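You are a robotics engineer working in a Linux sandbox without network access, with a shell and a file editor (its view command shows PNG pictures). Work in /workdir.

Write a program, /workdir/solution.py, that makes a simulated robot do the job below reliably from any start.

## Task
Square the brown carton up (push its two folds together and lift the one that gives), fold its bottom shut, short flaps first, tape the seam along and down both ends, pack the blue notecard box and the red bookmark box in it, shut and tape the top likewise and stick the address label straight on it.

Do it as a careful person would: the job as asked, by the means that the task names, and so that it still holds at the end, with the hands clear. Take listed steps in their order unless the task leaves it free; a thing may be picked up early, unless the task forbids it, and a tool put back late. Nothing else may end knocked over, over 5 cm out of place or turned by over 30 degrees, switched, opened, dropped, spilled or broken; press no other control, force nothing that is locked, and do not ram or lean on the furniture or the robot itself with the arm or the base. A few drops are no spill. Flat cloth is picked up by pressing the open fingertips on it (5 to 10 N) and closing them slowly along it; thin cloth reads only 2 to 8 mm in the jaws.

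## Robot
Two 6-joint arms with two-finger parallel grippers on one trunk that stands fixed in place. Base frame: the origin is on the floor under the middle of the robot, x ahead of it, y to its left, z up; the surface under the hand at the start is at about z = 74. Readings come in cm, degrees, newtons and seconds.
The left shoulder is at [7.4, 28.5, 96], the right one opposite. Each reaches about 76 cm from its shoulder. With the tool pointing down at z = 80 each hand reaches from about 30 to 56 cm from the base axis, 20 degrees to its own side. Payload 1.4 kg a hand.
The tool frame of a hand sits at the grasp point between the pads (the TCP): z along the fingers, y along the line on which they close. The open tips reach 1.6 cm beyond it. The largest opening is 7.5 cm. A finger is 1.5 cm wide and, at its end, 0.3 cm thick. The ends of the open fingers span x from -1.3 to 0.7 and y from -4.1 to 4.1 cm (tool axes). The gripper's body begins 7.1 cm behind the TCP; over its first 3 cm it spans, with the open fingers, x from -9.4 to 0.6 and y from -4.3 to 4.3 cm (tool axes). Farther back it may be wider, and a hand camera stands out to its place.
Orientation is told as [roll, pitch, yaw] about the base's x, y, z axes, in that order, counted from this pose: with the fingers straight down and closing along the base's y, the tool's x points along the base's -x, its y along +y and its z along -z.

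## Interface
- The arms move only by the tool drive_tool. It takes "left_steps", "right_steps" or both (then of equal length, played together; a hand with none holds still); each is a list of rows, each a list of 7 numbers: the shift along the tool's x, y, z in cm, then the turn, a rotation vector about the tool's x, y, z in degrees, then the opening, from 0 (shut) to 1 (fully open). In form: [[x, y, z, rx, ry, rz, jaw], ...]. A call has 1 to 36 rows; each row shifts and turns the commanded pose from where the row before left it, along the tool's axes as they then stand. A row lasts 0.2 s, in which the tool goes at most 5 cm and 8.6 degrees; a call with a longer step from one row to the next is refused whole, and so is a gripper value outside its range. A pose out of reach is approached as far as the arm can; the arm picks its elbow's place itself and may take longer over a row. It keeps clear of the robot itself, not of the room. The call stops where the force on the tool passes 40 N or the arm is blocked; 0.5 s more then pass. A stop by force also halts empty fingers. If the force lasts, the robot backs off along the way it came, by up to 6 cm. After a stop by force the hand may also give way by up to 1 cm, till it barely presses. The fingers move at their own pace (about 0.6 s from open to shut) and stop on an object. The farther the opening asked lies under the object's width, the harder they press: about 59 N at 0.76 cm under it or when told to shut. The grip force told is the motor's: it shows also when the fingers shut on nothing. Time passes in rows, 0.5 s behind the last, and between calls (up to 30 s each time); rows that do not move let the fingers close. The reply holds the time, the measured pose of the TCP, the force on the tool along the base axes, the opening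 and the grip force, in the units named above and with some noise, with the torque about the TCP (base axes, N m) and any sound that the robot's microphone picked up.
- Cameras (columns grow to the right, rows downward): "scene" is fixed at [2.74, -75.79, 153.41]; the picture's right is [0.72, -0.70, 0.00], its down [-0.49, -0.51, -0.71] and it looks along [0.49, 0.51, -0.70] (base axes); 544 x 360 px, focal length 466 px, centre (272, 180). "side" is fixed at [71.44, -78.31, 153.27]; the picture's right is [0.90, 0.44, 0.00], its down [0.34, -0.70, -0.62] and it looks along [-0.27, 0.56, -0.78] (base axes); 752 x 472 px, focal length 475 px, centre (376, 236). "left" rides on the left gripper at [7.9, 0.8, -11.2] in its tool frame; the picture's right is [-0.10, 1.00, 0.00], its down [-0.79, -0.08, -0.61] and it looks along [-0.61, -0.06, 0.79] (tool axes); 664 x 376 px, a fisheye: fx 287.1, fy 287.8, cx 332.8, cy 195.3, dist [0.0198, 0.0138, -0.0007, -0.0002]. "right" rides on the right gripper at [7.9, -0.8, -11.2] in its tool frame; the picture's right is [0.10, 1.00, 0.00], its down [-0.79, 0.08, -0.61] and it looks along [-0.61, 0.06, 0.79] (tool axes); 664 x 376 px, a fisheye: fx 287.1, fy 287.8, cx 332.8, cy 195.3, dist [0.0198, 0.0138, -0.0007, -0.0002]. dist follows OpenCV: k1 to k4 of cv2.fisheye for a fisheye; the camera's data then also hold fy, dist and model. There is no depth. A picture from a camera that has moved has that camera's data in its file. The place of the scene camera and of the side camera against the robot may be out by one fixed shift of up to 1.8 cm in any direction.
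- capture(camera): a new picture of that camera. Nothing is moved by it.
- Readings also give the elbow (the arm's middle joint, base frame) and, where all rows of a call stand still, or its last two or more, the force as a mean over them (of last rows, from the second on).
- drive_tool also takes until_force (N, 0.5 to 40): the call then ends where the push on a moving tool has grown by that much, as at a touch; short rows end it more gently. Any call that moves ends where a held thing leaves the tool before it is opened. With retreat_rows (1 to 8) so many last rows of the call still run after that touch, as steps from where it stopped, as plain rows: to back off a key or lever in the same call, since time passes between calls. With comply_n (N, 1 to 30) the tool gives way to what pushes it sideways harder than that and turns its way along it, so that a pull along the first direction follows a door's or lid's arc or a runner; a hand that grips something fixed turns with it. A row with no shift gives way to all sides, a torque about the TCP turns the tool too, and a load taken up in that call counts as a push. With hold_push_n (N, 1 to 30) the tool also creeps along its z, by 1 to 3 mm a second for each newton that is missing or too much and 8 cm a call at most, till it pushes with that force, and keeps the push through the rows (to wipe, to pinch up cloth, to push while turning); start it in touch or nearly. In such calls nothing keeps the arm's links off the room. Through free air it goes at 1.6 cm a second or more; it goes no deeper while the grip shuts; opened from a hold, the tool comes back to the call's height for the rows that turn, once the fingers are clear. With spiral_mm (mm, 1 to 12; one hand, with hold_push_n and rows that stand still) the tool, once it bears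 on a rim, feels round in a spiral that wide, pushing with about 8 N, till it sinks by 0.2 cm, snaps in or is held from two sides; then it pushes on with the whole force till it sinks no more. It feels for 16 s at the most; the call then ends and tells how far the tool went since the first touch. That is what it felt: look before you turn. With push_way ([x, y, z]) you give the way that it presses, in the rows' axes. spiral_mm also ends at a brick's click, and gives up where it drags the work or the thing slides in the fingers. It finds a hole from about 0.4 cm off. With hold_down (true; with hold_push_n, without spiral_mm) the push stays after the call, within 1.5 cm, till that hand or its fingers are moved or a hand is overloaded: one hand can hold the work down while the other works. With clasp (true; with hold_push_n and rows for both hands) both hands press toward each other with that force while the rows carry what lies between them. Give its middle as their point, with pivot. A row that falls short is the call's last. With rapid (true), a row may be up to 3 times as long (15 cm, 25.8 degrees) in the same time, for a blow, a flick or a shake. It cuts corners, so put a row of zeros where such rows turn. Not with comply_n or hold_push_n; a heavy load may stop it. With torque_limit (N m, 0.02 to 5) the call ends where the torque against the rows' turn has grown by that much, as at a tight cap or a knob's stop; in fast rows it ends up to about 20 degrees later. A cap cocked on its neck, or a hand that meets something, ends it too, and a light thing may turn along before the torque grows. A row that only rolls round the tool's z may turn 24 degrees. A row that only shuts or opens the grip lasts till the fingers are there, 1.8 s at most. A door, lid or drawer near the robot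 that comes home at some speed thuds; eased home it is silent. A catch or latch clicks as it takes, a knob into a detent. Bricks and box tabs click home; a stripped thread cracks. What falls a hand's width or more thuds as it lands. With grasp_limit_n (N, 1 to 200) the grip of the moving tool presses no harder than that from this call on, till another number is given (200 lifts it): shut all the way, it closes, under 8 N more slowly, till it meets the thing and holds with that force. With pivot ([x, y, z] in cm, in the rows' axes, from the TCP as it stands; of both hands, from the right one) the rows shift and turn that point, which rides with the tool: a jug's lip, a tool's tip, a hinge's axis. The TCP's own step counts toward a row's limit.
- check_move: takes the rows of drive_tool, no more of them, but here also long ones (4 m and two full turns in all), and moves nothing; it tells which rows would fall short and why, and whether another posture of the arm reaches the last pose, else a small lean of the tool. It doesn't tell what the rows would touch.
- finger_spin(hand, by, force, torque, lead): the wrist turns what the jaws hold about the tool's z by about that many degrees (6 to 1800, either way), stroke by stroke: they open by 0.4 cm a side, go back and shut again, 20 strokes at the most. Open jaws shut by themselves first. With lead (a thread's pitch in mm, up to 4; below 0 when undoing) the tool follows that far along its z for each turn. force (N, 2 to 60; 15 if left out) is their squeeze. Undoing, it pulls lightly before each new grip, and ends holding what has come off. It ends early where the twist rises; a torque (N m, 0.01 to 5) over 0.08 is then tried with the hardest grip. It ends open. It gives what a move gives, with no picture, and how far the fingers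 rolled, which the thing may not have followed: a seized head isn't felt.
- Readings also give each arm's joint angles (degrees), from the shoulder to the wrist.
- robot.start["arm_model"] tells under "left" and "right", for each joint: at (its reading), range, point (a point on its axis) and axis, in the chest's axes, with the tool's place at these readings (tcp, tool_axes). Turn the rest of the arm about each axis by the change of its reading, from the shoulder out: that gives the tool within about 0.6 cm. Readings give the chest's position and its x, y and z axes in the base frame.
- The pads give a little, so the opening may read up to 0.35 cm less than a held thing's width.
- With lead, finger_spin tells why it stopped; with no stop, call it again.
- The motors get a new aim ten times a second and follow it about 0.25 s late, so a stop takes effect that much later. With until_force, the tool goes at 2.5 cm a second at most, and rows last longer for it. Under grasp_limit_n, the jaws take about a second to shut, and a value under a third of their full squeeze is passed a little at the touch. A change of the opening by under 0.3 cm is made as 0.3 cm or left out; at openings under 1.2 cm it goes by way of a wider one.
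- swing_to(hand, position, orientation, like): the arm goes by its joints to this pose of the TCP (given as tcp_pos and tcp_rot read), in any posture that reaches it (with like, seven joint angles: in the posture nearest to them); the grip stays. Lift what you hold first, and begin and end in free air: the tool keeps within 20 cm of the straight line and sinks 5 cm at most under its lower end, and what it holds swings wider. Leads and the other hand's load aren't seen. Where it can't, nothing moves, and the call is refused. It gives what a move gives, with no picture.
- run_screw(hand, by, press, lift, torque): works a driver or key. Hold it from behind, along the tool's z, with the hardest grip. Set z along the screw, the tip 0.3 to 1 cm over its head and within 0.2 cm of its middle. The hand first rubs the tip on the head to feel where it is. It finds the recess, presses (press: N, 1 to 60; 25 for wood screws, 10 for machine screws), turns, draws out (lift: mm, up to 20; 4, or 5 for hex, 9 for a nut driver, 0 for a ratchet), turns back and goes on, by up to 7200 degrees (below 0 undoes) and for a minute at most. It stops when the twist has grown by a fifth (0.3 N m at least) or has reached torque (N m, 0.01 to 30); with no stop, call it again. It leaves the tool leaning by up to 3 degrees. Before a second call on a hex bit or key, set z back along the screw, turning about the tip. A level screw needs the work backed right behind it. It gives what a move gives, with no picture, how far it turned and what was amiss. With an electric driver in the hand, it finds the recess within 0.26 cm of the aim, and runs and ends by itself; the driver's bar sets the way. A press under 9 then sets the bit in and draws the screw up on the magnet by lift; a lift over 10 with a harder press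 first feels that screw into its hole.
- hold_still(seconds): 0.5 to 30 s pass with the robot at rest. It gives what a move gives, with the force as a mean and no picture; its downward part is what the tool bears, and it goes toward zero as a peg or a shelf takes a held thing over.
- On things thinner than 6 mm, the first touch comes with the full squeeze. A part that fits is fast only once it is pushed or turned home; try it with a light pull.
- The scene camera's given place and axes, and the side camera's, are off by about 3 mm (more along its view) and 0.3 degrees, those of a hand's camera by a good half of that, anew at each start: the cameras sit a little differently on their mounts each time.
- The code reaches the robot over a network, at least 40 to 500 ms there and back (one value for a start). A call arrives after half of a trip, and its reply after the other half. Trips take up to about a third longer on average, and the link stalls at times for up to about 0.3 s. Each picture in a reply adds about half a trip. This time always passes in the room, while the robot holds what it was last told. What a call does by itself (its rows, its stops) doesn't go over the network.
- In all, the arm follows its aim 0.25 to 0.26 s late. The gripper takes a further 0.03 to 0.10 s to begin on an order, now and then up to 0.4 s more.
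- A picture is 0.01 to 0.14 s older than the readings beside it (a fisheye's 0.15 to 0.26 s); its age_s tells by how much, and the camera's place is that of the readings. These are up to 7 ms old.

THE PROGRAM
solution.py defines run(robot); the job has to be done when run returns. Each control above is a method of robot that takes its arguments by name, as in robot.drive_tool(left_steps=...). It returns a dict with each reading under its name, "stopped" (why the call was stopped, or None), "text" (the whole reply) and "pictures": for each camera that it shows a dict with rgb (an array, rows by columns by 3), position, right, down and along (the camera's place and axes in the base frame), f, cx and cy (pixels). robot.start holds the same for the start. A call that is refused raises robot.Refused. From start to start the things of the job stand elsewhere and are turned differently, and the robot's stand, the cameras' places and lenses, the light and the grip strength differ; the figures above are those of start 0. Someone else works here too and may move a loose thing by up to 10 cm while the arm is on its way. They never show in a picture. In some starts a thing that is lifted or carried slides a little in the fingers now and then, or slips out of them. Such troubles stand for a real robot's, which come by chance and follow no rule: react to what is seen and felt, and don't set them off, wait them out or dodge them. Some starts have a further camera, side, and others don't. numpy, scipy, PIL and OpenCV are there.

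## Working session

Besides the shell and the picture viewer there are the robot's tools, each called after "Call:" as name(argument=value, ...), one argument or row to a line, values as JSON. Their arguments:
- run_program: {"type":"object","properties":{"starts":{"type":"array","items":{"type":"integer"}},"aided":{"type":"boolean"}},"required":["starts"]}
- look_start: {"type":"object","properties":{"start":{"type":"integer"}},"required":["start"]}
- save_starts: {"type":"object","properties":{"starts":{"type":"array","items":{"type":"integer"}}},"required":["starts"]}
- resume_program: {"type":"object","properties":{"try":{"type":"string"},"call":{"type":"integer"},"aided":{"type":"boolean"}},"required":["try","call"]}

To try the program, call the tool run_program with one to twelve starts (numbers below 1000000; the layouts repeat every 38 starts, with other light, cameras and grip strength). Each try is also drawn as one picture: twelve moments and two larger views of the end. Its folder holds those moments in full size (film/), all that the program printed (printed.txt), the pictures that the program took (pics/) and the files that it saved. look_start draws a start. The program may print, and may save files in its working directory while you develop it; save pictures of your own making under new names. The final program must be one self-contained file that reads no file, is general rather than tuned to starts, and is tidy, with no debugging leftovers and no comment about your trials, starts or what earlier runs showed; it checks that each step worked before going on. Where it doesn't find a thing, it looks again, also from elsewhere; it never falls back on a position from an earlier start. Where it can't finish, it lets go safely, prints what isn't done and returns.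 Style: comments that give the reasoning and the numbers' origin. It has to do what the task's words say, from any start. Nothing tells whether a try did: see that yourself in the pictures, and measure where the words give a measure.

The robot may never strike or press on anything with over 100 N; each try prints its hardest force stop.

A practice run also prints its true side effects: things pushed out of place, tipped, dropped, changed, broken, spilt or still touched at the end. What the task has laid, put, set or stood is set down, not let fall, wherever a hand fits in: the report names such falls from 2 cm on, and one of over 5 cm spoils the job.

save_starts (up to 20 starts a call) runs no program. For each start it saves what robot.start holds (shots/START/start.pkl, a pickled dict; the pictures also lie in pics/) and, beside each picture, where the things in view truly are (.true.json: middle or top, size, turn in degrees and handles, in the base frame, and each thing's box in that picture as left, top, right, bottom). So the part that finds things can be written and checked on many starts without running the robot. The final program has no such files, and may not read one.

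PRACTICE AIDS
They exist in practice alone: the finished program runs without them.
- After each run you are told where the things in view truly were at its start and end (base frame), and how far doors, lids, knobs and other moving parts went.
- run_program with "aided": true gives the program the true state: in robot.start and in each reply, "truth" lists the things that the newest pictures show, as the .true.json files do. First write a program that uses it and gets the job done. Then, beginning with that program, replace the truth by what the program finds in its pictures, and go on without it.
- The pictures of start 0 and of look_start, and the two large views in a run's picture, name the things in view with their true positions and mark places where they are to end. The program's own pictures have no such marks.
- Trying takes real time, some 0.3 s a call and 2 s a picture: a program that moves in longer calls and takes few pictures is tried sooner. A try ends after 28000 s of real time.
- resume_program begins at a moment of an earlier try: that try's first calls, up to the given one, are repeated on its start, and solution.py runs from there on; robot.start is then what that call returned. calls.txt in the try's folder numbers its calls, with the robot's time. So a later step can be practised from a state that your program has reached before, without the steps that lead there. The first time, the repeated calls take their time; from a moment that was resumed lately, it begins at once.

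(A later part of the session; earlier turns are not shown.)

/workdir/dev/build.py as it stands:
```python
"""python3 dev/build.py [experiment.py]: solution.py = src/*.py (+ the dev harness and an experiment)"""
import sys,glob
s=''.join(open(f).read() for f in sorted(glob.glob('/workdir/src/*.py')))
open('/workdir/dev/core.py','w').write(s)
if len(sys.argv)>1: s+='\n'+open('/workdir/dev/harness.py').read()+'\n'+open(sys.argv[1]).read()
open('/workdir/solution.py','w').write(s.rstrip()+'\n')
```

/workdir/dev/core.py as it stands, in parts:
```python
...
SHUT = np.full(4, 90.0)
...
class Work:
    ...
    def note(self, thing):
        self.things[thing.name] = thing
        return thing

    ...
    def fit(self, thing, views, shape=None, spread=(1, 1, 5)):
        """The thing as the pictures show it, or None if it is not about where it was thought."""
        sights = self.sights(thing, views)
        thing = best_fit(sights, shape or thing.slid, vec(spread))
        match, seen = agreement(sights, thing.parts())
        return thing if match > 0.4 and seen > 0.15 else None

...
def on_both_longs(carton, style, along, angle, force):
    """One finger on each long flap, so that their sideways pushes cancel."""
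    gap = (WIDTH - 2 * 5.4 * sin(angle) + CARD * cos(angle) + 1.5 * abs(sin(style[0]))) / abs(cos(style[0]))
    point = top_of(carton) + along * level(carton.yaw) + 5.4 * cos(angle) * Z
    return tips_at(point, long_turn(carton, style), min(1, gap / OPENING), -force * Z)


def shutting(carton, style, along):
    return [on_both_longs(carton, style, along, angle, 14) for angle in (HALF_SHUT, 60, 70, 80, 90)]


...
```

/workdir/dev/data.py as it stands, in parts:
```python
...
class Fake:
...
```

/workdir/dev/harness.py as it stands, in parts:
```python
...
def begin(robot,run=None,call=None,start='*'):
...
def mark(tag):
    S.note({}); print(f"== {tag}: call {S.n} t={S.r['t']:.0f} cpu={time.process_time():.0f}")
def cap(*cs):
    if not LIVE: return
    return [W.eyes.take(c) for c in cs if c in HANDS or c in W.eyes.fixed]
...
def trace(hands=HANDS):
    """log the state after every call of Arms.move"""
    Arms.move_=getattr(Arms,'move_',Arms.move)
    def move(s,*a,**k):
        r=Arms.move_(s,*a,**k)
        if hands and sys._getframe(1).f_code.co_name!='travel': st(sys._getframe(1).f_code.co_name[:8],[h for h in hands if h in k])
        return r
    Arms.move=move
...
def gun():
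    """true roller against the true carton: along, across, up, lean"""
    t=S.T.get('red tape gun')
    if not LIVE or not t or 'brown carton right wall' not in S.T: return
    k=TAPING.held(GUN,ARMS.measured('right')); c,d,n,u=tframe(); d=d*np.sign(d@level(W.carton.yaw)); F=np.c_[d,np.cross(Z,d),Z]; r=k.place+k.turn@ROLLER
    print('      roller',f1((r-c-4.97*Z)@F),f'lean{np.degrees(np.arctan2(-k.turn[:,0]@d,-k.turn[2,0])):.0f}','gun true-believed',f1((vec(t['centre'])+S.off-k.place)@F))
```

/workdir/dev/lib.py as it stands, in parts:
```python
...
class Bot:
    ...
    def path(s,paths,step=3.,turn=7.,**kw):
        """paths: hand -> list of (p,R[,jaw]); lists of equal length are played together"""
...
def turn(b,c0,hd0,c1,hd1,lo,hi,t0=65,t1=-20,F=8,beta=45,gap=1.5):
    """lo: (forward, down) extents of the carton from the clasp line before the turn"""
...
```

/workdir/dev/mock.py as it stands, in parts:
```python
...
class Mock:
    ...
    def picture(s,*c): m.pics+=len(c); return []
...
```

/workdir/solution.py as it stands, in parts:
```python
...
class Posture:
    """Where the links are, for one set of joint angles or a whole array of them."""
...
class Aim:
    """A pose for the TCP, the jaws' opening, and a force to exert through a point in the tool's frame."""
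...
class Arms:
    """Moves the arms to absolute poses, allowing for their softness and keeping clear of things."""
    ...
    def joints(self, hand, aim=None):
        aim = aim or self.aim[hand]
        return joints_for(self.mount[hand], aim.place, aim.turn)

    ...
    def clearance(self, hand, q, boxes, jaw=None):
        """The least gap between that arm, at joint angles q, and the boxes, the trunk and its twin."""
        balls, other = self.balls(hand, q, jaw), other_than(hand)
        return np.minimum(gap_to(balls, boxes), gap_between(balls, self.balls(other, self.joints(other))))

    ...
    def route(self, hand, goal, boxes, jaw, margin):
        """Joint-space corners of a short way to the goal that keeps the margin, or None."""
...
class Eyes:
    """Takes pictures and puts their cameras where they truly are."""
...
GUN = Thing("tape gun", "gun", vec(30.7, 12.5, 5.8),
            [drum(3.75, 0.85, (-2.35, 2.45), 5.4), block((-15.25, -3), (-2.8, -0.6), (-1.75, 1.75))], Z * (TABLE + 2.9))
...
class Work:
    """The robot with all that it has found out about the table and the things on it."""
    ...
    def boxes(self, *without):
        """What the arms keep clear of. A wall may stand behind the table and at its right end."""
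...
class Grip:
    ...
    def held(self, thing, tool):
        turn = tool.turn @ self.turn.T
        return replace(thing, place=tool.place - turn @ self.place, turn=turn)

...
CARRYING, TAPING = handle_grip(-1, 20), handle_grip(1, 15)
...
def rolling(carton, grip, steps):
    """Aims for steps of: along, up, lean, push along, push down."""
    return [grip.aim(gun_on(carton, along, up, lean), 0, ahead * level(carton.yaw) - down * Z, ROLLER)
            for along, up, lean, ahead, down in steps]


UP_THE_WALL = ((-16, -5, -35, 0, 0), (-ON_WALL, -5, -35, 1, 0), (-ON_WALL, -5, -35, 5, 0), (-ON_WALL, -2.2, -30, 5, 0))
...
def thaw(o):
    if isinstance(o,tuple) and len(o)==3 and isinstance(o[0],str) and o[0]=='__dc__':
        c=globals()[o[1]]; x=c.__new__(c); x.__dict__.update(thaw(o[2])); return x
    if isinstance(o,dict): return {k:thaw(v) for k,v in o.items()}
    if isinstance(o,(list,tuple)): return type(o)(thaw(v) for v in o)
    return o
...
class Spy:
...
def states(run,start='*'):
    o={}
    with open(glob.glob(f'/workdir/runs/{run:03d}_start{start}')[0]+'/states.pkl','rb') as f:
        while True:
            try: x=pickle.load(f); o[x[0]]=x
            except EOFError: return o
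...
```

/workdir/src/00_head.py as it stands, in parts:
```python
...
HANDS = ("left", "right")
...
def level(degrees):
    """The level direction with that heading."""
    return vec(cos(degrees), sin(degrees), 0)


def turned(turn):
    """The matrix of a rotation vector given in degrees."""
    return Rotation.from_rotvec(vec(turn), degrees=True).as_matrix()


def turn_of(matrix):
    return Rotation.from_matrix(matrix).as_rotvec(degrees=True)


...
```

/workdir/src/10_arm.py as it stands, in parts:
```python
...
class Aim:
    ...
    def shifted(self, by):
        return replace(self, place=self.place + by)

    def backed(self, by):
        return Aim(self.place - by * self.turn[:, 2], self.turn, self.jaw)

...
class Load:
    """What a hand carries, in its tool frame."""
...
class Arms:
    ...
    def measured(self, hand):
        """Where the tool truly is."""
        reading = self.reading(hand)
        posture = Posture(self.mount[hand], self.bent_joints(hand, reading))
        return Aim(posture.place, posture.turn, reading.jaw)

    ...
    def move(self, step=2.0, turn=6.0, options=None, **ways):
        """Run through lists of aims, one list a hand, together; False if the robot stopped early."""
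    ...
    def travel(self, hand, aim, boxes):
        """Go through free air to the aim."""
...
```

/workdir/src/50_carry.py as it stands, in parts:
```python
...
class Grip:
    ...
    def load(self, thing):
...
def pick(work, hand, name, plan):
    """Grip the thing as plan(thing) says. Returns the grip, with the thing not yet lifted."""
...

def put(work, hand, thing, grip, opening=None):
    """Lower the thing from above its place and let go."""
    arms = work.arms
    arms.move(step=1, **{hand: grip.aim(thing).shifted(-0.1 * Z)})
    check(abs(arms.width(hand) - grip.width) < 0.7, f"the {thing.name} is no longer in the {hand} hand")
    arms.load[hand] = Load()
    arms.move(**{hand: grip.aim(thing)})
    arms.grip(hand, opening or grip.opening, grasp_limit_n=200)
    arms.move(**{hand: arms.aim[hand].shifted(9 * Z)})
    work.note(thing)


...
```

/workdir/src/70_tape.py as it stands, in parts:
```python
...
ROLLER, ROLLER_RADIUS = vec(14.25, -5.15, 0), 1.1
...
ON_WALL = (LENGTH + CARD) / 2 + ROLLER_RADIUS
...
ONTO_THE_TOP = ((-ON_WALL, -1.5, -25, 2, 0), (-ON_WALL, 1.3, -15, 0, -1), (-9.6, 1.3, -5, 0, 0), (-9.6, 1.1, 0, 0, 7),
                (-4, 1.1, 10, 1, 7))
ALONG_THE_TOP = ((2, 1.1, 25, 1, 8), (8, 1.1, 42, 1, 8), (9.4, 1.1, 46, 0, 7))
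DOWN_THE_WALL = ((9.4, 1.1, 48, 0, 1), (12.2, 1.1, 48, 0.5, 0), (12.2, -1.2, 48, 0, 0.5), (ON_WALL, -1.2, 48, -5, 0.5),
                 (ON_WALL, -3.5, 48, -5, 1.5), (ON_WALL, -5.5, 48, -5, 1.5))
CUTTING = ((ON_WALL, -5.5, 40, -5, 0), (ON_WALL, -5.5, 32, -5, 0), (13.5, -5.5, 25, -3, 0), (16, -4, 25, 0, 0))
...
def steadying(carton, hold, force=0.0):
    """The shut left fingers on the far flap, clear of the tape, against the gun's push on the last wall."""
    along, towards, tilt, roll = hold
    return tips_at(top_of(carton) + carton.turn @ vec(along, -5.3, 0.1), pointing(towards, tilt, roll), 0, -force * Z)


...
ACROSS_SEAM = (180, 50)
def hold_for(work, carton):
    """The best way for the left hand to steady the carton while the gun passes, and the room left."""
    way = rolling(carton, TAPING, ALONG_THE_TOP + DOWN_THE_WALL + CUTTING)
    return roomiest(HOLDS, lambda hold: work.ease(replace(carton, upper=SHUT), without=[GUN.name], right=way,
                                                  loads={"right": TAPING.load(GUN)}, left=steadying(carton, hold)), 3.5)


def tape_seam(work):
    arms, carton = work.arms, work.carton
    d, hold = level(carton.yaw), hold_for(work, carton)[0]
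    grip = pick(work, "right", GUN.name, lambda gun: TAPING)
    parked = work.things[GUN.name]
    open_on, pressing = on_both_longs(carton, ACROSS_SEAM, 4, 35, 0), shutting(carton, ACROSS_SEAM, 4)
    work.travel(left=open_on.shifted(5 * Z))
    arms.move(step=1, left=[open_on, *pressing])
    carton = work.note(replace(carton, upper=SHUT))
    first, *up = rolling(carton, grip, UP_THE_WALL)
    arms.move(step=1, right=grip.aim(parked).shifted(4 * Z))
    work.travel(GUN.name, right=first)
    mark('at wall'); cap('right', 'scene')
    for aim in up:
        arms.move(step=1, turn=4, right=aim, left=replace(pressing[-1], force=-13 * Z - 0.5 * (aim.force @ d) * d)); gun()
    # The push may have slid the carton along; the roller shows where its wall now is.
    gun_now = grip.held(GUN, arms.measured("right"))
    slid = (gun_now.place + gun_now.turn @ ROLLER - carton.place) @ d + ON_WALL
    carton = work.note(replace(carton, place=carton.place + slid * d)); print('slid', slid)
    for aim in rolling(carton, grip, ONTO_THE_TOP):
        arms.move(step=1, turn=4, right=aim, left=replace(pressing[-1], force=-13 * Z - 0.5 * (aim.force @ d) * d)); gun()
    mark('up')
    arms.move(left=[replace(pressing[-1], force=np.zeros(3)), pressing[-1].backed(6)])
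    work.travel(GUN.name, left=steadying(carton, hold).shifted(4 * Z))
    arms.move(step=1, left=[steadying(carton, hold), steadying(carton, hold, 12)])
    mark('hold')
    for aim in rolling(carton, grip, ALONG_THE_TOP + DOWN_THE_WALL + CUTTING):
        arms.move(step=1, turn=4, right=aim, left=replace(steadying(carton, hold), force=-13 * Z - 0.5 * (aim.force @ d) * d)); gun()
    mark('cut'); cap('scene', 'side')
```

```bash
cd /workdir && cat > /tmp/r68.py <<'EOF'
import sys; sys.path.insert(0,'/workdir/dev')
src=open('/workdir/solution.py').read(); G={'__name__':'sol'}; sys.modules['sol']=type(sys)('sol'); exec(compile(src,'solution','exec'),G); globals().update({k:v for k,v in G.items() if k!='__name__'})
from data import Fake
X_=states(68); f=Fake(0); f.Refused=None
n=220
S=G['S']=Spy(f); S.n,S.r,S.T,S.off,stt=X_[n]
W=Work.__new__(Work); W.robot=S; W.arms=Arms(S); W.eyes=Eyes.__new__(Eyes)
for o,d in zip((W,W.arms,W.eyes),thaw(stt)): o.__dict__.update(d)
A=W.arms; A.reply=S.r
c=W.carton; first=rolling(c,TAPING,UP_THE_WALL)[0]
goal=A.joints('right',first)
print(A.joints('right'),goal)
corners=A.route('right',goal,W.boxes(GUN.name),0,3) or A.route('right',goal,W.boxes(GUN.name),0,1)
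print(np.array(corners))
k=0
for a,b in zip(corners,corners[1:]):
    qs=np.linspace(a,b,int(np.abs(a-b).max()/4)+2)[1:]
    for q in qs:
        k+=1
        P=Posture(A.mount['right'],q); g=TAPING.held(GUN,Aim(P.place,P.turn))
        print(k,q.round(),g.place.round(1),'nose',g.turn[:,0].round(2),'z',g.turn[:,2].round(2),'clear',A.clearance('right',q,W.boxes(GUN.name),0).round(1))
print(X_[221][1]); print(X_[221][2]['red tape gun']); print(X_[220][2]['red tape gun'])
EOF
python3 /tmp/r68.py
```

```text
[-56.52  47.74  81.18  49.29  16.99  96.12] [-25.98  39.45  74.35  10.77  70.38   4.23]
[[-56.52  47.74  81.18  49.29  16.99  96.12]
 [-42.69  46.29  68.53  23.95  47.43  32.36]
 [-25.98  39.45  74.35  10.77  70.38   4.23]]
1 [-56.  48.  80.  48.  19.  92.] [ 44.7 -57.6  81.7] nose [0.83 0.56 0.03] z [-0.06  0.03  1.  ] clear 4.0
2 [-55.  48.  80.  46.  21.  88.] [ 45.5 -57.1  82.5] nose [0.77 0.63 0.06] z [-0.12  0.06  0.99] clear 4.1
3 [-54.  47.  79.  45.  23.  84.] [ 46.3 -56.5  83.3] nose [0.71 0.7  0.08] z [-0.19  0.09  0.98] clear 4.3
4 [-53.  47.  78.  43.  25.  80.] [ 47. -56.  84.] nose [0.65 0.76 0.09] z [-0.25  0.11  0.96] clear 4.4
5 [-52.  47.  77.  41.  27.  76.] [ 47.7 -55.5  84.7] nose [0.57 0.81 0.09] z [-0.32  0.13  0.94] clear 4.6
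6 [-51.  47.  76.  40.  28.  72.] [ 48.3 -55.   85.3] nose [0.5  0.86 0.08] z [-0.38  0.14  0.91] clear 4.9
7 [-50.  47.  76.  38.  30.  68.] [ 48.9 -54.5  85.9] nose [0.42 0.9  0.06] z [-0.45  0.15  0.88] clear 5.1
8 [-50.  47.  75.  37.  32.  64.] [ 49.5 -54.1  86.5] nose [0.34 0.94 0.04] z [-0.51  0.15  0.85] clear 5.4
9 [-49.  47.  74.  35.  34.  60.] [ 50.  -53.6  87. ] nose [0.26 0.97 0.  ] z [-0.57  0.15  0.81] clear 5.8
10 [-48.  47.  73.  33.  36.  56.] [ 50.5 -53.2  87.5] nose [ 0.18  0.98 -0.04] z [-0.63  0.15  0.76] clear 6.1
11 [-47.  47.  72.  32.  38.  52.] [ 51.1 -52.9  87.9] nose [ 0.11  0.99 -0.09] z [-0.69  0.14  0.71] clear 6.5
12 [-46.  47.  72.  30.  40.  48.] [ 51.6 -52.6  88.4] nose [ 0.04  0.99 -0.14] z [-0.74  0.12  0.66] clear 6.9
13 [-45.  47.  71.  29.  42.  44.] [ 52.2 -52.3  88.8] nose [-0.03  0.98 -0.2 ] z [-0.79  0.1   0.61] clear 7.3
14 [-44.  46.  70.  27.  44.  40.] [ 52.8 -52.1  89.2] nose [-0.09  0.96 -0.27] z [-0.83  0.08  0.56] clear 7.8
15 [-44.  46.  69.  26.  46.  36.] [ 53.4 -51.9  89.6] nose [-0.14  0.93 -0.34] z [-0.87  0.05  0.5 ] clear 8.3
16 [-43.  46.  69.  24.  47.  32.] [ 54.1 -51.7  90. ] nose [-0.19  0.89 -0.41] z [-0.9   0.01  0.44] clear 8.4
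17 [-41.  45.  69.  22.  50.  29.] [ 54.9 -49.9  90.6] nose [-0.25  0.85 -0.46] z [-0.92 -0.06  0.38] clear 8.7
18 [-39.  45.  70.  21.  53.  25.] [ 55.6 -48.   91.2] nose [-0.3   0.8  -0.51] z [-0.93 -0.14  0.33] clear 9.1
19 [-36.  44.  71.  19.  56.  22.] [ 56.3 -46.2  91.8] nose [-0.34  0.75 -0.57] z [-0.94 -0.22  0.27] clear 8.2
20 [-34.  43.  71.  17.  59.  18.] [ 56.9 -44.3  92.4] nose [-0.37  0.69 -0.62] z [-0.93 -0.3   0.21] clear 7.1
21 [-32.  42.  72.  16.  62.  15.] [ 57.5 -42.4  93. ] nose [-0.38  0.63 -0.67] z [-0.91 -0.38  0.16] clear 6.2
22 [-30.  41.  73.  14.  65.  11.] [ 58.  -40.5  93.6] nose [-0.38  0.57 -0.73] z [-0.88 -0.46  0.1 ] clear 5.4
23 [-28.  40.  74.  12.  68.   8.] [ 58.5 -38.6  94.2] nose [-0.37  0.51 -0.77] z [-0.84 -0.54  0.05] clear 4.7
24 [-26.  39.  74.  11.  70.   4.] [ 58.9 -36.6  94.9] nose [-0.35  0.45 -0.82] z [-0.79 -0.61  0.  ] clear 4.1
{'stopped': 'stopped in row 11 (right hand): the held thing left the tool; the commanded pose is now the measured one', 't': 449.3, 'left_tcp_pos': [40.36, -10.83, 93.86], 'left_tcp_rot': [3.8, -53.8, -57.2], 'left_wrist_force': [0.2, 0.0, 2.1], 'left_wrist_torque': [-0.06, -0.01, 0.0], 'left_grip_width': 3.61, 'left_gripper_force': 0.3, 'left_joint angles': [49.6, 24.1, 0.0, 99.4, 2.6, 87.6, -4.5], 'left_elbow': [14.31, 20.3, 120.1], 'right_tcp_pos': [49.36, -56.39, 92.59], 'right_tcp_rot': [46.9, 18.7, -88.1], 'right_wrist_force': [-0.4, 0.6, -0.7], 'right_wrist_torque': [-0.03, 0.01, -0.02], 'right_grip_width': 0.0, 'right_gripper_force': 43.1, 'right_joint angles': [-47.7, 41.3, 0.0, 79.1, 34.3, 45.7, 59.0], 'right_elbow': [19.1, -44.42, 115.81], "right joints allow a turn about the tool's z of": [50.0, -180.0], 'chest position': [0.0, -0.02, 96.0], 'chest axes': [[1.0, 0.0, 0.0], [0.0, 1.0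, 0.0], [0.0, 0.0, 1.0]], 'stopped in row 11 (right hand)': 'the held thing left the tool; the commanded pose is now the measured one'}
{'name': 'red tape gun', 'centre': [55.9, -58.3, 76.9], 'size': [30.7, 12.5, 5.8], 'yaw': 65.0, 'tilt': 0, 'foot_top_z': [74.0, 79.8], 'handles': [[53.5, -67.5, 76.9]]}
{'name': 'red tape gun', 'centre': [43.1, -57.6, 80.4], 'size': [30.7, 12.5, 5.8], 'yaw': 29.0, 'tilt': 0, 'foot_top_z': [77.4, 83.4], 'handles': [[35.8, -63.6, 80.4]]}
```

View /workdir/runs/068_start18/film/11_449s.png

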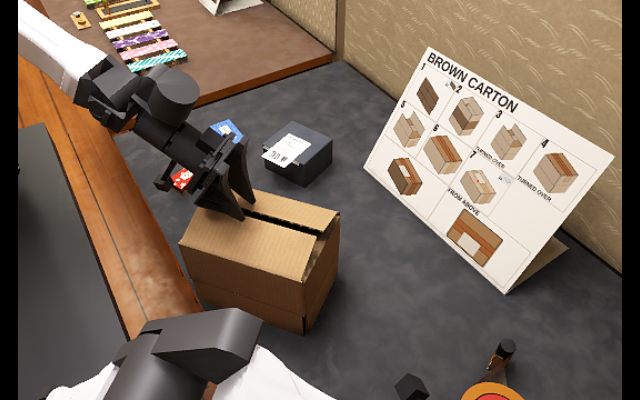

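```bash
cd /workdir && python3 - <<'EOF'
import re
p='src/50_carry.py'; s=open(p).read()
s=s.replace('''def put(work, hand''','''def seated(work, hand, thing, grip):
    """The grip as the cameras now show it: a thing may have slid or turned between the pads."""
    arms = work.arms
    arms.load[hand] = replace(arms.load[hand], balls=Load().balls)
    views, tool = work.picture(*HANDS, *work.eyes.fixed), arms.measured(hand)

    def slid(change):
        return grip.held(thing, Aim(tool.place + tool.turn @ (change * (1, 0, 1)), tool.turn @ turned(change * Y)))

    found = work.fit(grip.held(thing, tool), views, slid, (0.5, 4, 0.5))
    if found:
        grip = replace(grip, place=(tool.place - found.place) @ found.turn, turn=found.turn.T @ tool.turn)
    arms.load[hand] = grip.load(thing)
    return grip


def put(work, hand''')
open(p,'w').write(s)
p='src/70_tape.py'; s=open(p).read()
s=s[:s.index('def tape_seam')]+'''def tape_seam(work):
    arms, carton = work.arms, work.carton
    d, hold = level(carton.yaw), hold_for(work, carton)[0]
    grip = pick(work, "right", GUN.name, lambda gun: TAPING)
    parked = work.things[GUN.name]
    arms.move(step=1, right=grip.aim(parked).shifted(4 * Z))
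    work.travel(GUN.name, right=rolling(carton, grip, UP_THE_WALL)[0])
    grip = seated(work, "right", GUN, grip); print('grip', grip.place, turn_of(TAPING.turn.T @ grip.turn))
    mark('at wall'); gun()
    open_on, pressing = on_both_longs(carton, ACROSS_SEAM, 4, 35, 0), shutting(carton, ACROSS_SEAM, 4)
    work.travel(GUN.name, left=open_on.shifted(5 * Z))
    arms.move(step=1, left=[open_on, *pressing])
    carton = work.note(replace(carton, upper=SHUT))
    for aim in rolling(carton, grip, UP_THE_WALL):
        arms.move(step=1, turn=4, right=aim, left=replace(pressing[-1], force=-13 * Z - 0.5 * (aim.force @ d) * d)); gun()
    # The push may have slid the carton along; the roller shows where its wall now is.
    gun_now = grip.held(GUN, arms.measured("right"))
    slid = (gun_now.place + gun_now.turn @ ROLLER - carton.place) @ d + ON_WALL
    carton = work.note(replace(carton, place=carton.place + slid * d)); print('slid', slid)
    for aim in rolling(carton, grip, ONTO_THE_TOP):
        arms.move(step=1, turn=4, right=aim, left=replace(pressing[-1], force=-13 * Z - 0.5 * (aim.force @ d) * d)); gun()
    mark('up')
    arms.move(left=[replace(pressing[-1], force=np.zeros(3)), pressing[-1].backed(6)])
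    work.travel(GUN.name, left=steadying(carton, hold).shifted(4 * Z))
    arms.move(step=1, left=[steadying(carton, hold), steadying(carton, hold, 12)])
    mark('hold')
    for aim in rolling(carton, grip, ALONG_THE_TOP + DOWN_THE_WALL + CUTTING):
        arms.move(step=1, turn=4, right=aim, left=replace(steadying(carton, hold), force=-13 * Z - 0.5 * (aim.force @ d) * d)); gun()
    mark('cut'); cap('scene', 'side')
'''
open(p,'w').write(s)
EOF
cat > x/e.py <<'EOF'
def run(robot):
    w=begin(robot,68,208); c=w.carton
    trace(); print('>',hold_for(w,w.carton))
    tape_seam(w)
EOF
python3 dev/build.py x/e.py && python3 dev/mock.py 18
```

```text
18 ok 34c 278r 7p 1s > ((5, -105, 72, -80), np.float64(3.002754089814272))
```

Call:
resume_program(
  try="068_start18",
  call=208,
  aided=true,
)

```text
start 18: the program ran to its end; ended at 499 s after 45 calls; force stops 0; side effects: order carton back bottom is still touched; order gun is still touched; picture: runs/069_start18/film.png
truly, at the start (base frame, cm): brown carton middle [45.7, -18.2, 74.2], turned 1.0 degrees; blue notecard box middle [44.0, 5.3, 75.6], turned -154.0 degrees; brown carton inside top [45.8, -22.4, 81.6], turned 1.0 degrees; red bookmark box middle [40.8, 20.9, 75.3], turned 110.0 degrees; address label middle [59.3, 10.5, 81.5], turned -69.0 degrees; brown carton left wall middle [42.4, -18.3, 74.8], turned to 2.0 degrees (shut 90.0, open 0.0); brown carton left top flap middle [42.3, -10.2, 74.8], turned to 0.0 degrees (shut 90.0, open 0.0); brown carton left bottom flap middle [42.6, -26.4, 74.8], turned to 0.0 degrees (shut 90.0, open 0.0); brown carton front top flap middle [45.5, -9.7, 74.2], turned to 0.0 degrees (shut 90.0, open 0.0); brown carton front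 bottom flap middle [45.9, -26.7, 74.2], turned to 0.0 degrees (shut 90.0, open 0.0); label feeder middle [62.5, 11.8, 77.7], turned -69.0 degrees; brown carton back top flap middle [60.0, -9.4, 75.1], turned to 0.0 degrees (shut 90.0, open 0.0); brown carton back wall middle [60.2, -17.9, 75.1], turned to 178.0 degrees (shut 90.0, open 0.0); brown carton back bottom flap middle [60.3, -26.4, 75.1], turned to 0.0 degrees (shut 90.0, open 0.0); brown carton right top flap middle [63.3, -9.8, 74.4], turned to -0.0 degrees (shut 90.0, open 0.0); red tape gun middle [49.5, -47.6, 76.9], turned 10.0 degrees
truly, at the end (base frame, cm): brown carton middle [34.1, -16.8, 86.1], turned -52.0 degrees; blue notecard box middle [52.6, 28.5, 75.6], turned -180.0 degrees; brown carton inside top [39.9, -12.3, 90.4], turned -52.0 degrees; red bookmark box middle [40.8, 20.9, 75.3], turned 110.0 degrees; address label middle [59.3, 10.5, 81.5], turned -69.0 degrees; brown carton back bottom flap middle [43.3, -10.5, 90.9], turned to 90.3 degrees (shut 90.0, open 0.0); brown carton left bottom flap middle [35.7, -7.1, 90.6], turned to 90.0 degrees (shut 90.0, open 0.0); brown carton back wall middle [46.2, -8.2, 86.1], turned to 92.6 degrees (shut 90.0, open 0.0); red tape gun middle [29.6, 1.2, 101.9], turned -58.0 degrees; brown carton left wall middle [33.6, -4.1, 86.1], turned to 87.4 degrees (shut 90.0, open 0.0); brown carton front bottom flap middle [37.0, -14.6, 90.9], turned to 90.3 degrees (shut 90.0, open 0.0); brown carton right bottom flap middle [44.6, -17.9, 90.6], turned to 90.0 degrees (shut 90.0, open 0.0); brown carton back top flap middle [46.1, -8.3, 77.6], turned to 1.1 degrees (shut 90.0, open 0.0); brown carton left top flap middle [33.6, -4.1, 78.0], turned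 to 0.3 degrees (shut 90.0, open 0.0); brown carton right wall middle [46.7, -20.9, 86.1], turned to 87.4 degrees (shut 90.0, open 0.0); brown carton front top flap middle [34.1, -16.8, 77.6], turned to 0.8 degrees (shut 90.0, open 0.0)
truly, parts that move: brown carton left wall turns from 90 (shut) to 0 (open) degrees: 2 at the start, 2 to 89.7 on the way, 87.4 at the end; brown carton left top flap turns from 90 (shut) to 0 (open) degrees: 0 at the start, 0 to 0.3 on the way, 0.3 at the end; brown carton left bottom flap turns from 90 (shut) to 0 (open) degrees: 0 at the start, 0 to 96.8 on the way, 90 at the end; brown carton front top flap turns from 90 (shut) to 0 (open) degrees: 0 at the start, 0 to 2.1 on the way, 0.8 at the end; brown carton front bottom flap turns from 90 (shut) to 0 (open) degrees: 0 at the start, 0 to 90.3 on the way, 90.3 at the end; brown carton back top flap turns from 90 (shut) to 0 (open) degrees: 0 at the start, -0.1 to 1.6 on the way, 1.1 at the end; brown carton back wall turns from 90 (shut) to 0 (open) degrees: 178 at the start, 90.3 to 178 on the way, 92.6 at the end; brown carton back bottom flap turns from 90 (shut) to 0 (open) degrees: 0 at the start, -11.6 to 90.3 on the way, 90.3 at the end
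```

```bash
cd /workdir && cat lg; ./lg | sed 's/ dz-\?0.00 th90//; s/B:90,90,90,90//; s/tape_sea //' | cut -c1-190 | tail -75
```

```text
#!/bin/bash
d=$(ls -d /workdir/runs/* | tail -1); [ -n "$1" ] && d=$(ls -d /workdir/runs/$(printf %03d $1)_*)
sed -E 's/dz-?0.00 //; s/ th90//; s/np.float64//g; s/ B:90,90,90,90//; s/-0\.0/0/g; s/0\.0([] ])/0\1/g; s/ gun true-believed/ g/' $d/log.txt | cut -c1-220
> ((5, -105, 72, -80), (3.002754089814272))
#215 pick c[41.7 -14.2 86.1] hd127 sh87 B:89,89,47,46 T:0,0,1,1 R e[0.1 0.3 0.2] F[-0.3 -0.3 0] w5.3
#216 pick c[41.7 -14.2 86.1] hd127 sh87 B:89,89,47,46 T:0,0,1,1 R e[0.2 0.2 0.2] F[-0.3 -0.2 0] w5.3
#217 grip c[41.7 -14.2 86.1] hd127 sh87 B:89,89,47,46 T:0,0,1,1 R e[0.2 0.3 0] F[-1.0 -0.4 0.6] w2.2
#218 c[41.7 -14.2 86.1] hd127 sh87 B:89,89,47,46 T:0,0,1,1 R e[0 0.4 -0.3] F[-0.5 -0.3 5.5] w2.2
grip [-5.56 -1.7  -0.31] [0.   2.06 0.  ]
== at wall: call 224 t=444 cpu=2
      roller [-15.5 -0.4 -5.1] lean-36 g [-0.2 -0.2 0.2]
#226 c[41.6 -14.3 86.1] hd127 sh87 T:0,0,2,0 L e[0.3 -0.2 0.6] F[-0.5 0 -14.9] w3.6
#227 c[41.6 -14.3 86.1] hd127 sh87 T:0,0,2,0 L e[0.4 -0.2 0.6] F[-0.8 0.3 -13.5] w3.6 R e[-0.1 0.4 0.2] F[0.7 -1.7 4.0] w2.2
      roller [-15.2 0.2 -5.0] lean-35 g [-0.3 -0.2 0.2]
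#228 c[41.6 -14.2 86.1] hd127 sh87 T:0,0,2,0 L e[0.5 -0.4 0.6] F[-0.9 0.6 -12.9] w3.6 R e[0.2 -0.1 -0.1] F[0 -0.5 4.5] w2.2
      roller [-11.8 0.2 -5.5] lean-34 g [-0.3 -0.1 0.2]
   #229 HEARD rip
#229 c[40.6 -12.7 86.1] hd128 sh87 T:0,0,2,0 L e[0.7 -0.7 0.6] F[-0.8 0.4 -11.7] w3.6 R e[-0.4 0.8 -0.4] F[-2.7 0 4.6] w2.2
      roller [-11.7 0.6 -4.9] lean-38 g [-0.3 -0.2 0.3]
   #230 HEARD rip
#230 c[40.6 -12.7 86.1] hd128 sh87 T:0,0,2,0 L e[0.7 -0.7 0.6] F[-0.7 0.4 -11.7] w3.6 R e[-0.3 0.9 -0.5] F[-2.0 0.7 5.3] w2.2
      roller [-11.7 0.7 -2.3] lean-33 g [-0.3 -0.1 0.3]
slid 1.596470524833057
#231 c[40.6 -12.7 86.1] hd128 sh87 T:0,0,2,0 L e[0.6 -0.4 0.6] F[-1.0 0.7 -12.5] w3.6 R e[0.2 0.2 -0.3] F[-1.7 -1.3 5.4] w2.2
      roller [-11.7 0.3 -2.1] lean-25 g [-0.3 -0.2 0.3]
#232 c[40.6 -12.7 86.1] hd128 sh87 T:0,0,2,0 L e[0.4 -0.4 0.6] F[-1.1 0.9 -13.0] w3.6 R e[0 0.5 0] F[-0.5 -2.8 6.5] w2.2
      roller [-11.3 0.3 1.0] lean-15 g [-0.2 -0.2 0.3]
#233 c[40.6 -12.7 86.1] hd128 sh87 T:0,0,2,0 L e[0.4 -0.4 0.6] F[-1.1 1.0 -13.0] w3.6 R e[0 0.4 -0.1] F[-0.3 -1.8 5.4] w2.2
      roller [-9.3 0.4 0.9] lean-5 g [-0.2 -0.2 0.3]
   #234 HEARD rip
#234 c[40.7 -12.7 86.1] hd128 sh87 T:0,0,1,1 L e[0.4 -0.4 0.6] F[-1.0 0.9 -13.1] w3.6 R e[-0.1 0.3 0] F[0.3 -0.8 -2.5] w2.2
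      roller [-9.2 0.7 0.8] lean-0 g [-0.1 -0.1 0.3]
   #235 HEARD rip, rip
#235 c[40.7 -12.7 86.1] hd128 sh87 T:0,0,1,1 L e[0.5 -0.4 0.6] F[-0.9 0.6 -12.9] w3.6 R e[-0.1 0.5 0.1] F[-1.0 -0.3 -2.0] w2.2
      roller [-3.6 0.4 0.8] lean10 g [-0.1 -0.1 0.3]
== up: call 235 t=467 cpu=2
#236 c[40.7 -12.7 86.1] hd128 sh87 T:0,0,1,1 L e[0.1 -0.2 0] F[-0.8 0.9 0.9] w3.6
#238 c[40.7 -12.7 86.1] hd128 sh87 T:0,0,1,1 L e[0 -0.1 0.3] F[-0.6 0.6 -12.4] w0.0
== hold: call 238 t=478 cpu=2
   #239 HEARD rip, rip
#239 c[40.7 -12.7 86.1] hd128 sh87 T:0,0,1,1 L e[0 -0.1 0.3] F[-0.3 0.2 -13.4] w0 R e[-0.1 0.5 0] F[-1.0 0.3 -3.1] w2.2
      roller [2.4 0.4 0.8] lean24 g [-0.1 -0.2 0.4]
   #240 HEARD rip, rip
#240 c[40.7 -12.7 86.1] hd128 sh87 T:0,0,1,1 L e[0 -0.1 0.3] F[-0.3 0.2 -13.4] w0 R e[-0.1 0.3 0] F[-1.3 1.0 -3.2] w2.2
      roller [8.1 0.4 0.7] lean42 g [-0.1 -0.1 0.3]
#241 c[40.7 -12.7 86.1] hd128 sh87 T:0,0,1,1 L e[0 -0.1 0.3] F[-0.6 0.7 -13.4] w0 R e[0.2 0 -0.4] F[-2.4 0.6 -1.5] w2.2
      roller [8.7 0.7 0.7] lean47 g [0 -0.2 0.3]
#242 c[40.7 -12.7 86.1] hd128 sh87 T:0,0,1,1 L e[0 -0.1 0.3] F[-0.6 0.7 -13.4] w0 R e[0 0.2 -0.3] F[-0.3 0.5 3.4] w2.2
      roller [9.0 0.8 0.8] lean49 g [0.1 -0.2 0.2]
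#243 c[40.7 -12.7 86.1] hd128 sh87 T:0,0,1,1 L e[0 -0.1 0.3] F[-0.4 0.5 -13.4] w0 R e[-0.2 0.5 -0.2] F[-1.1 0.1 4.7] w2.2
      roller [12.5 0.3 0.6] lean47 g [0.1 -0.2 0.3]
#244 c[40.7 -12.7 86.1] hd128 sh87 T:0,0,1,1 L e[0 -0.1 0.3] F[-0.6 0.7 -13.4] w0 R e[-0.1 0.3 -0.2] F[-1.1 -0.1 4.3] w2.2
      roller [12.2 0.4 -1.6] lean48 g [0.2 -0.2 0.3]
   #245 HEARD rip
#245 c[40.7 -12.7 86.1] hd128 sh87 T:0,0,1,1 L e[0 -0.1 0.3] F[-2.3 2.6 -13.4] w0 R e[-0.1 0.4 -0.3] F[2.7 -3.7 4.0] w2.2
      roller [11.8 0.6 -1.6] lean48 g [0.3 -0.2 0.2]
   #246 HEARD rip
#246 c[40.7 -12.7 86.1] hd128 sh87 T:0,0,1,1 L e[0 -0.1 0.3] F[-2.3 2.7 -13.4] w0 R e[0 0.4 -0.3] F[2.0 -3.8 3.4] w2.2
      roller [11.8 0.5 -4.0] lean48 g [0.3 -0.2 0.2]
   #247 HEARD rip
#247 c[40.7 -12.7 86.1] hd128 sh87 T:0,0,1,1 L e[0 -0.1 0.3] F[-2.3 2.7 -13.4] w0 R e[0 0.3 -0.2] F[1.6 -3.9 3.5] w2.2
      roller [11.8 0.4 -6.0] lean47 g [0.3 -0.2 0.2]
   #248 HEARD snap
#248 c[40.7 -12.7 86.1] hd128 sh87 T:0,0,1,1 L e[0 -0.1 0.3] F[-2.3 2.7 -13.4] w0 R e[-0.1 0.5 -0.3] F[1.8 -4.1 5.3] w2.2
      roller [11.9 0.5 -6.0] lean40 g [0.3 -0.2 0.3]
#249 c[40.7 -12.7 86.1] hd128 sh87 T:0,0,1,1 L e[0 -0.1 0.3] F[-2.3 2.7 -13.4] w0 R e[-0.1 0.6 0.1] F[2.1 -4.5 4.8] w2.2
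      roller [12.1 0.3 -5.8] lean32 g [0.4 -0.1 0.3]
#250 c[40.7 -12.7 86.1] hd128 sh87 T:0,0,1,1 L e[0 0 0.3] F[-1.7 1.7 -13.5] w0 R e[0.4 0.1 0.3] F[-1.3 -2.8 5.3] w2.2
      roller [12.3 0.2 -5.3] lean27 g [0.3 -0.1 0.3]
#251 c[40.7 -12.7 86.1] hd128 sh87 T:0,0,1,1 L e[0 -0.1 0.3] F[-0.7 0.6 -13.5] w0 R e[0 0.2 -0.2] F[-1.3 -0.9 5.6] w2.2
      roller [15.8 0.5 -4.5] lean25 g [0.1 -0.2 0.2]
== cut: call 251 t=498 cpu=2
```

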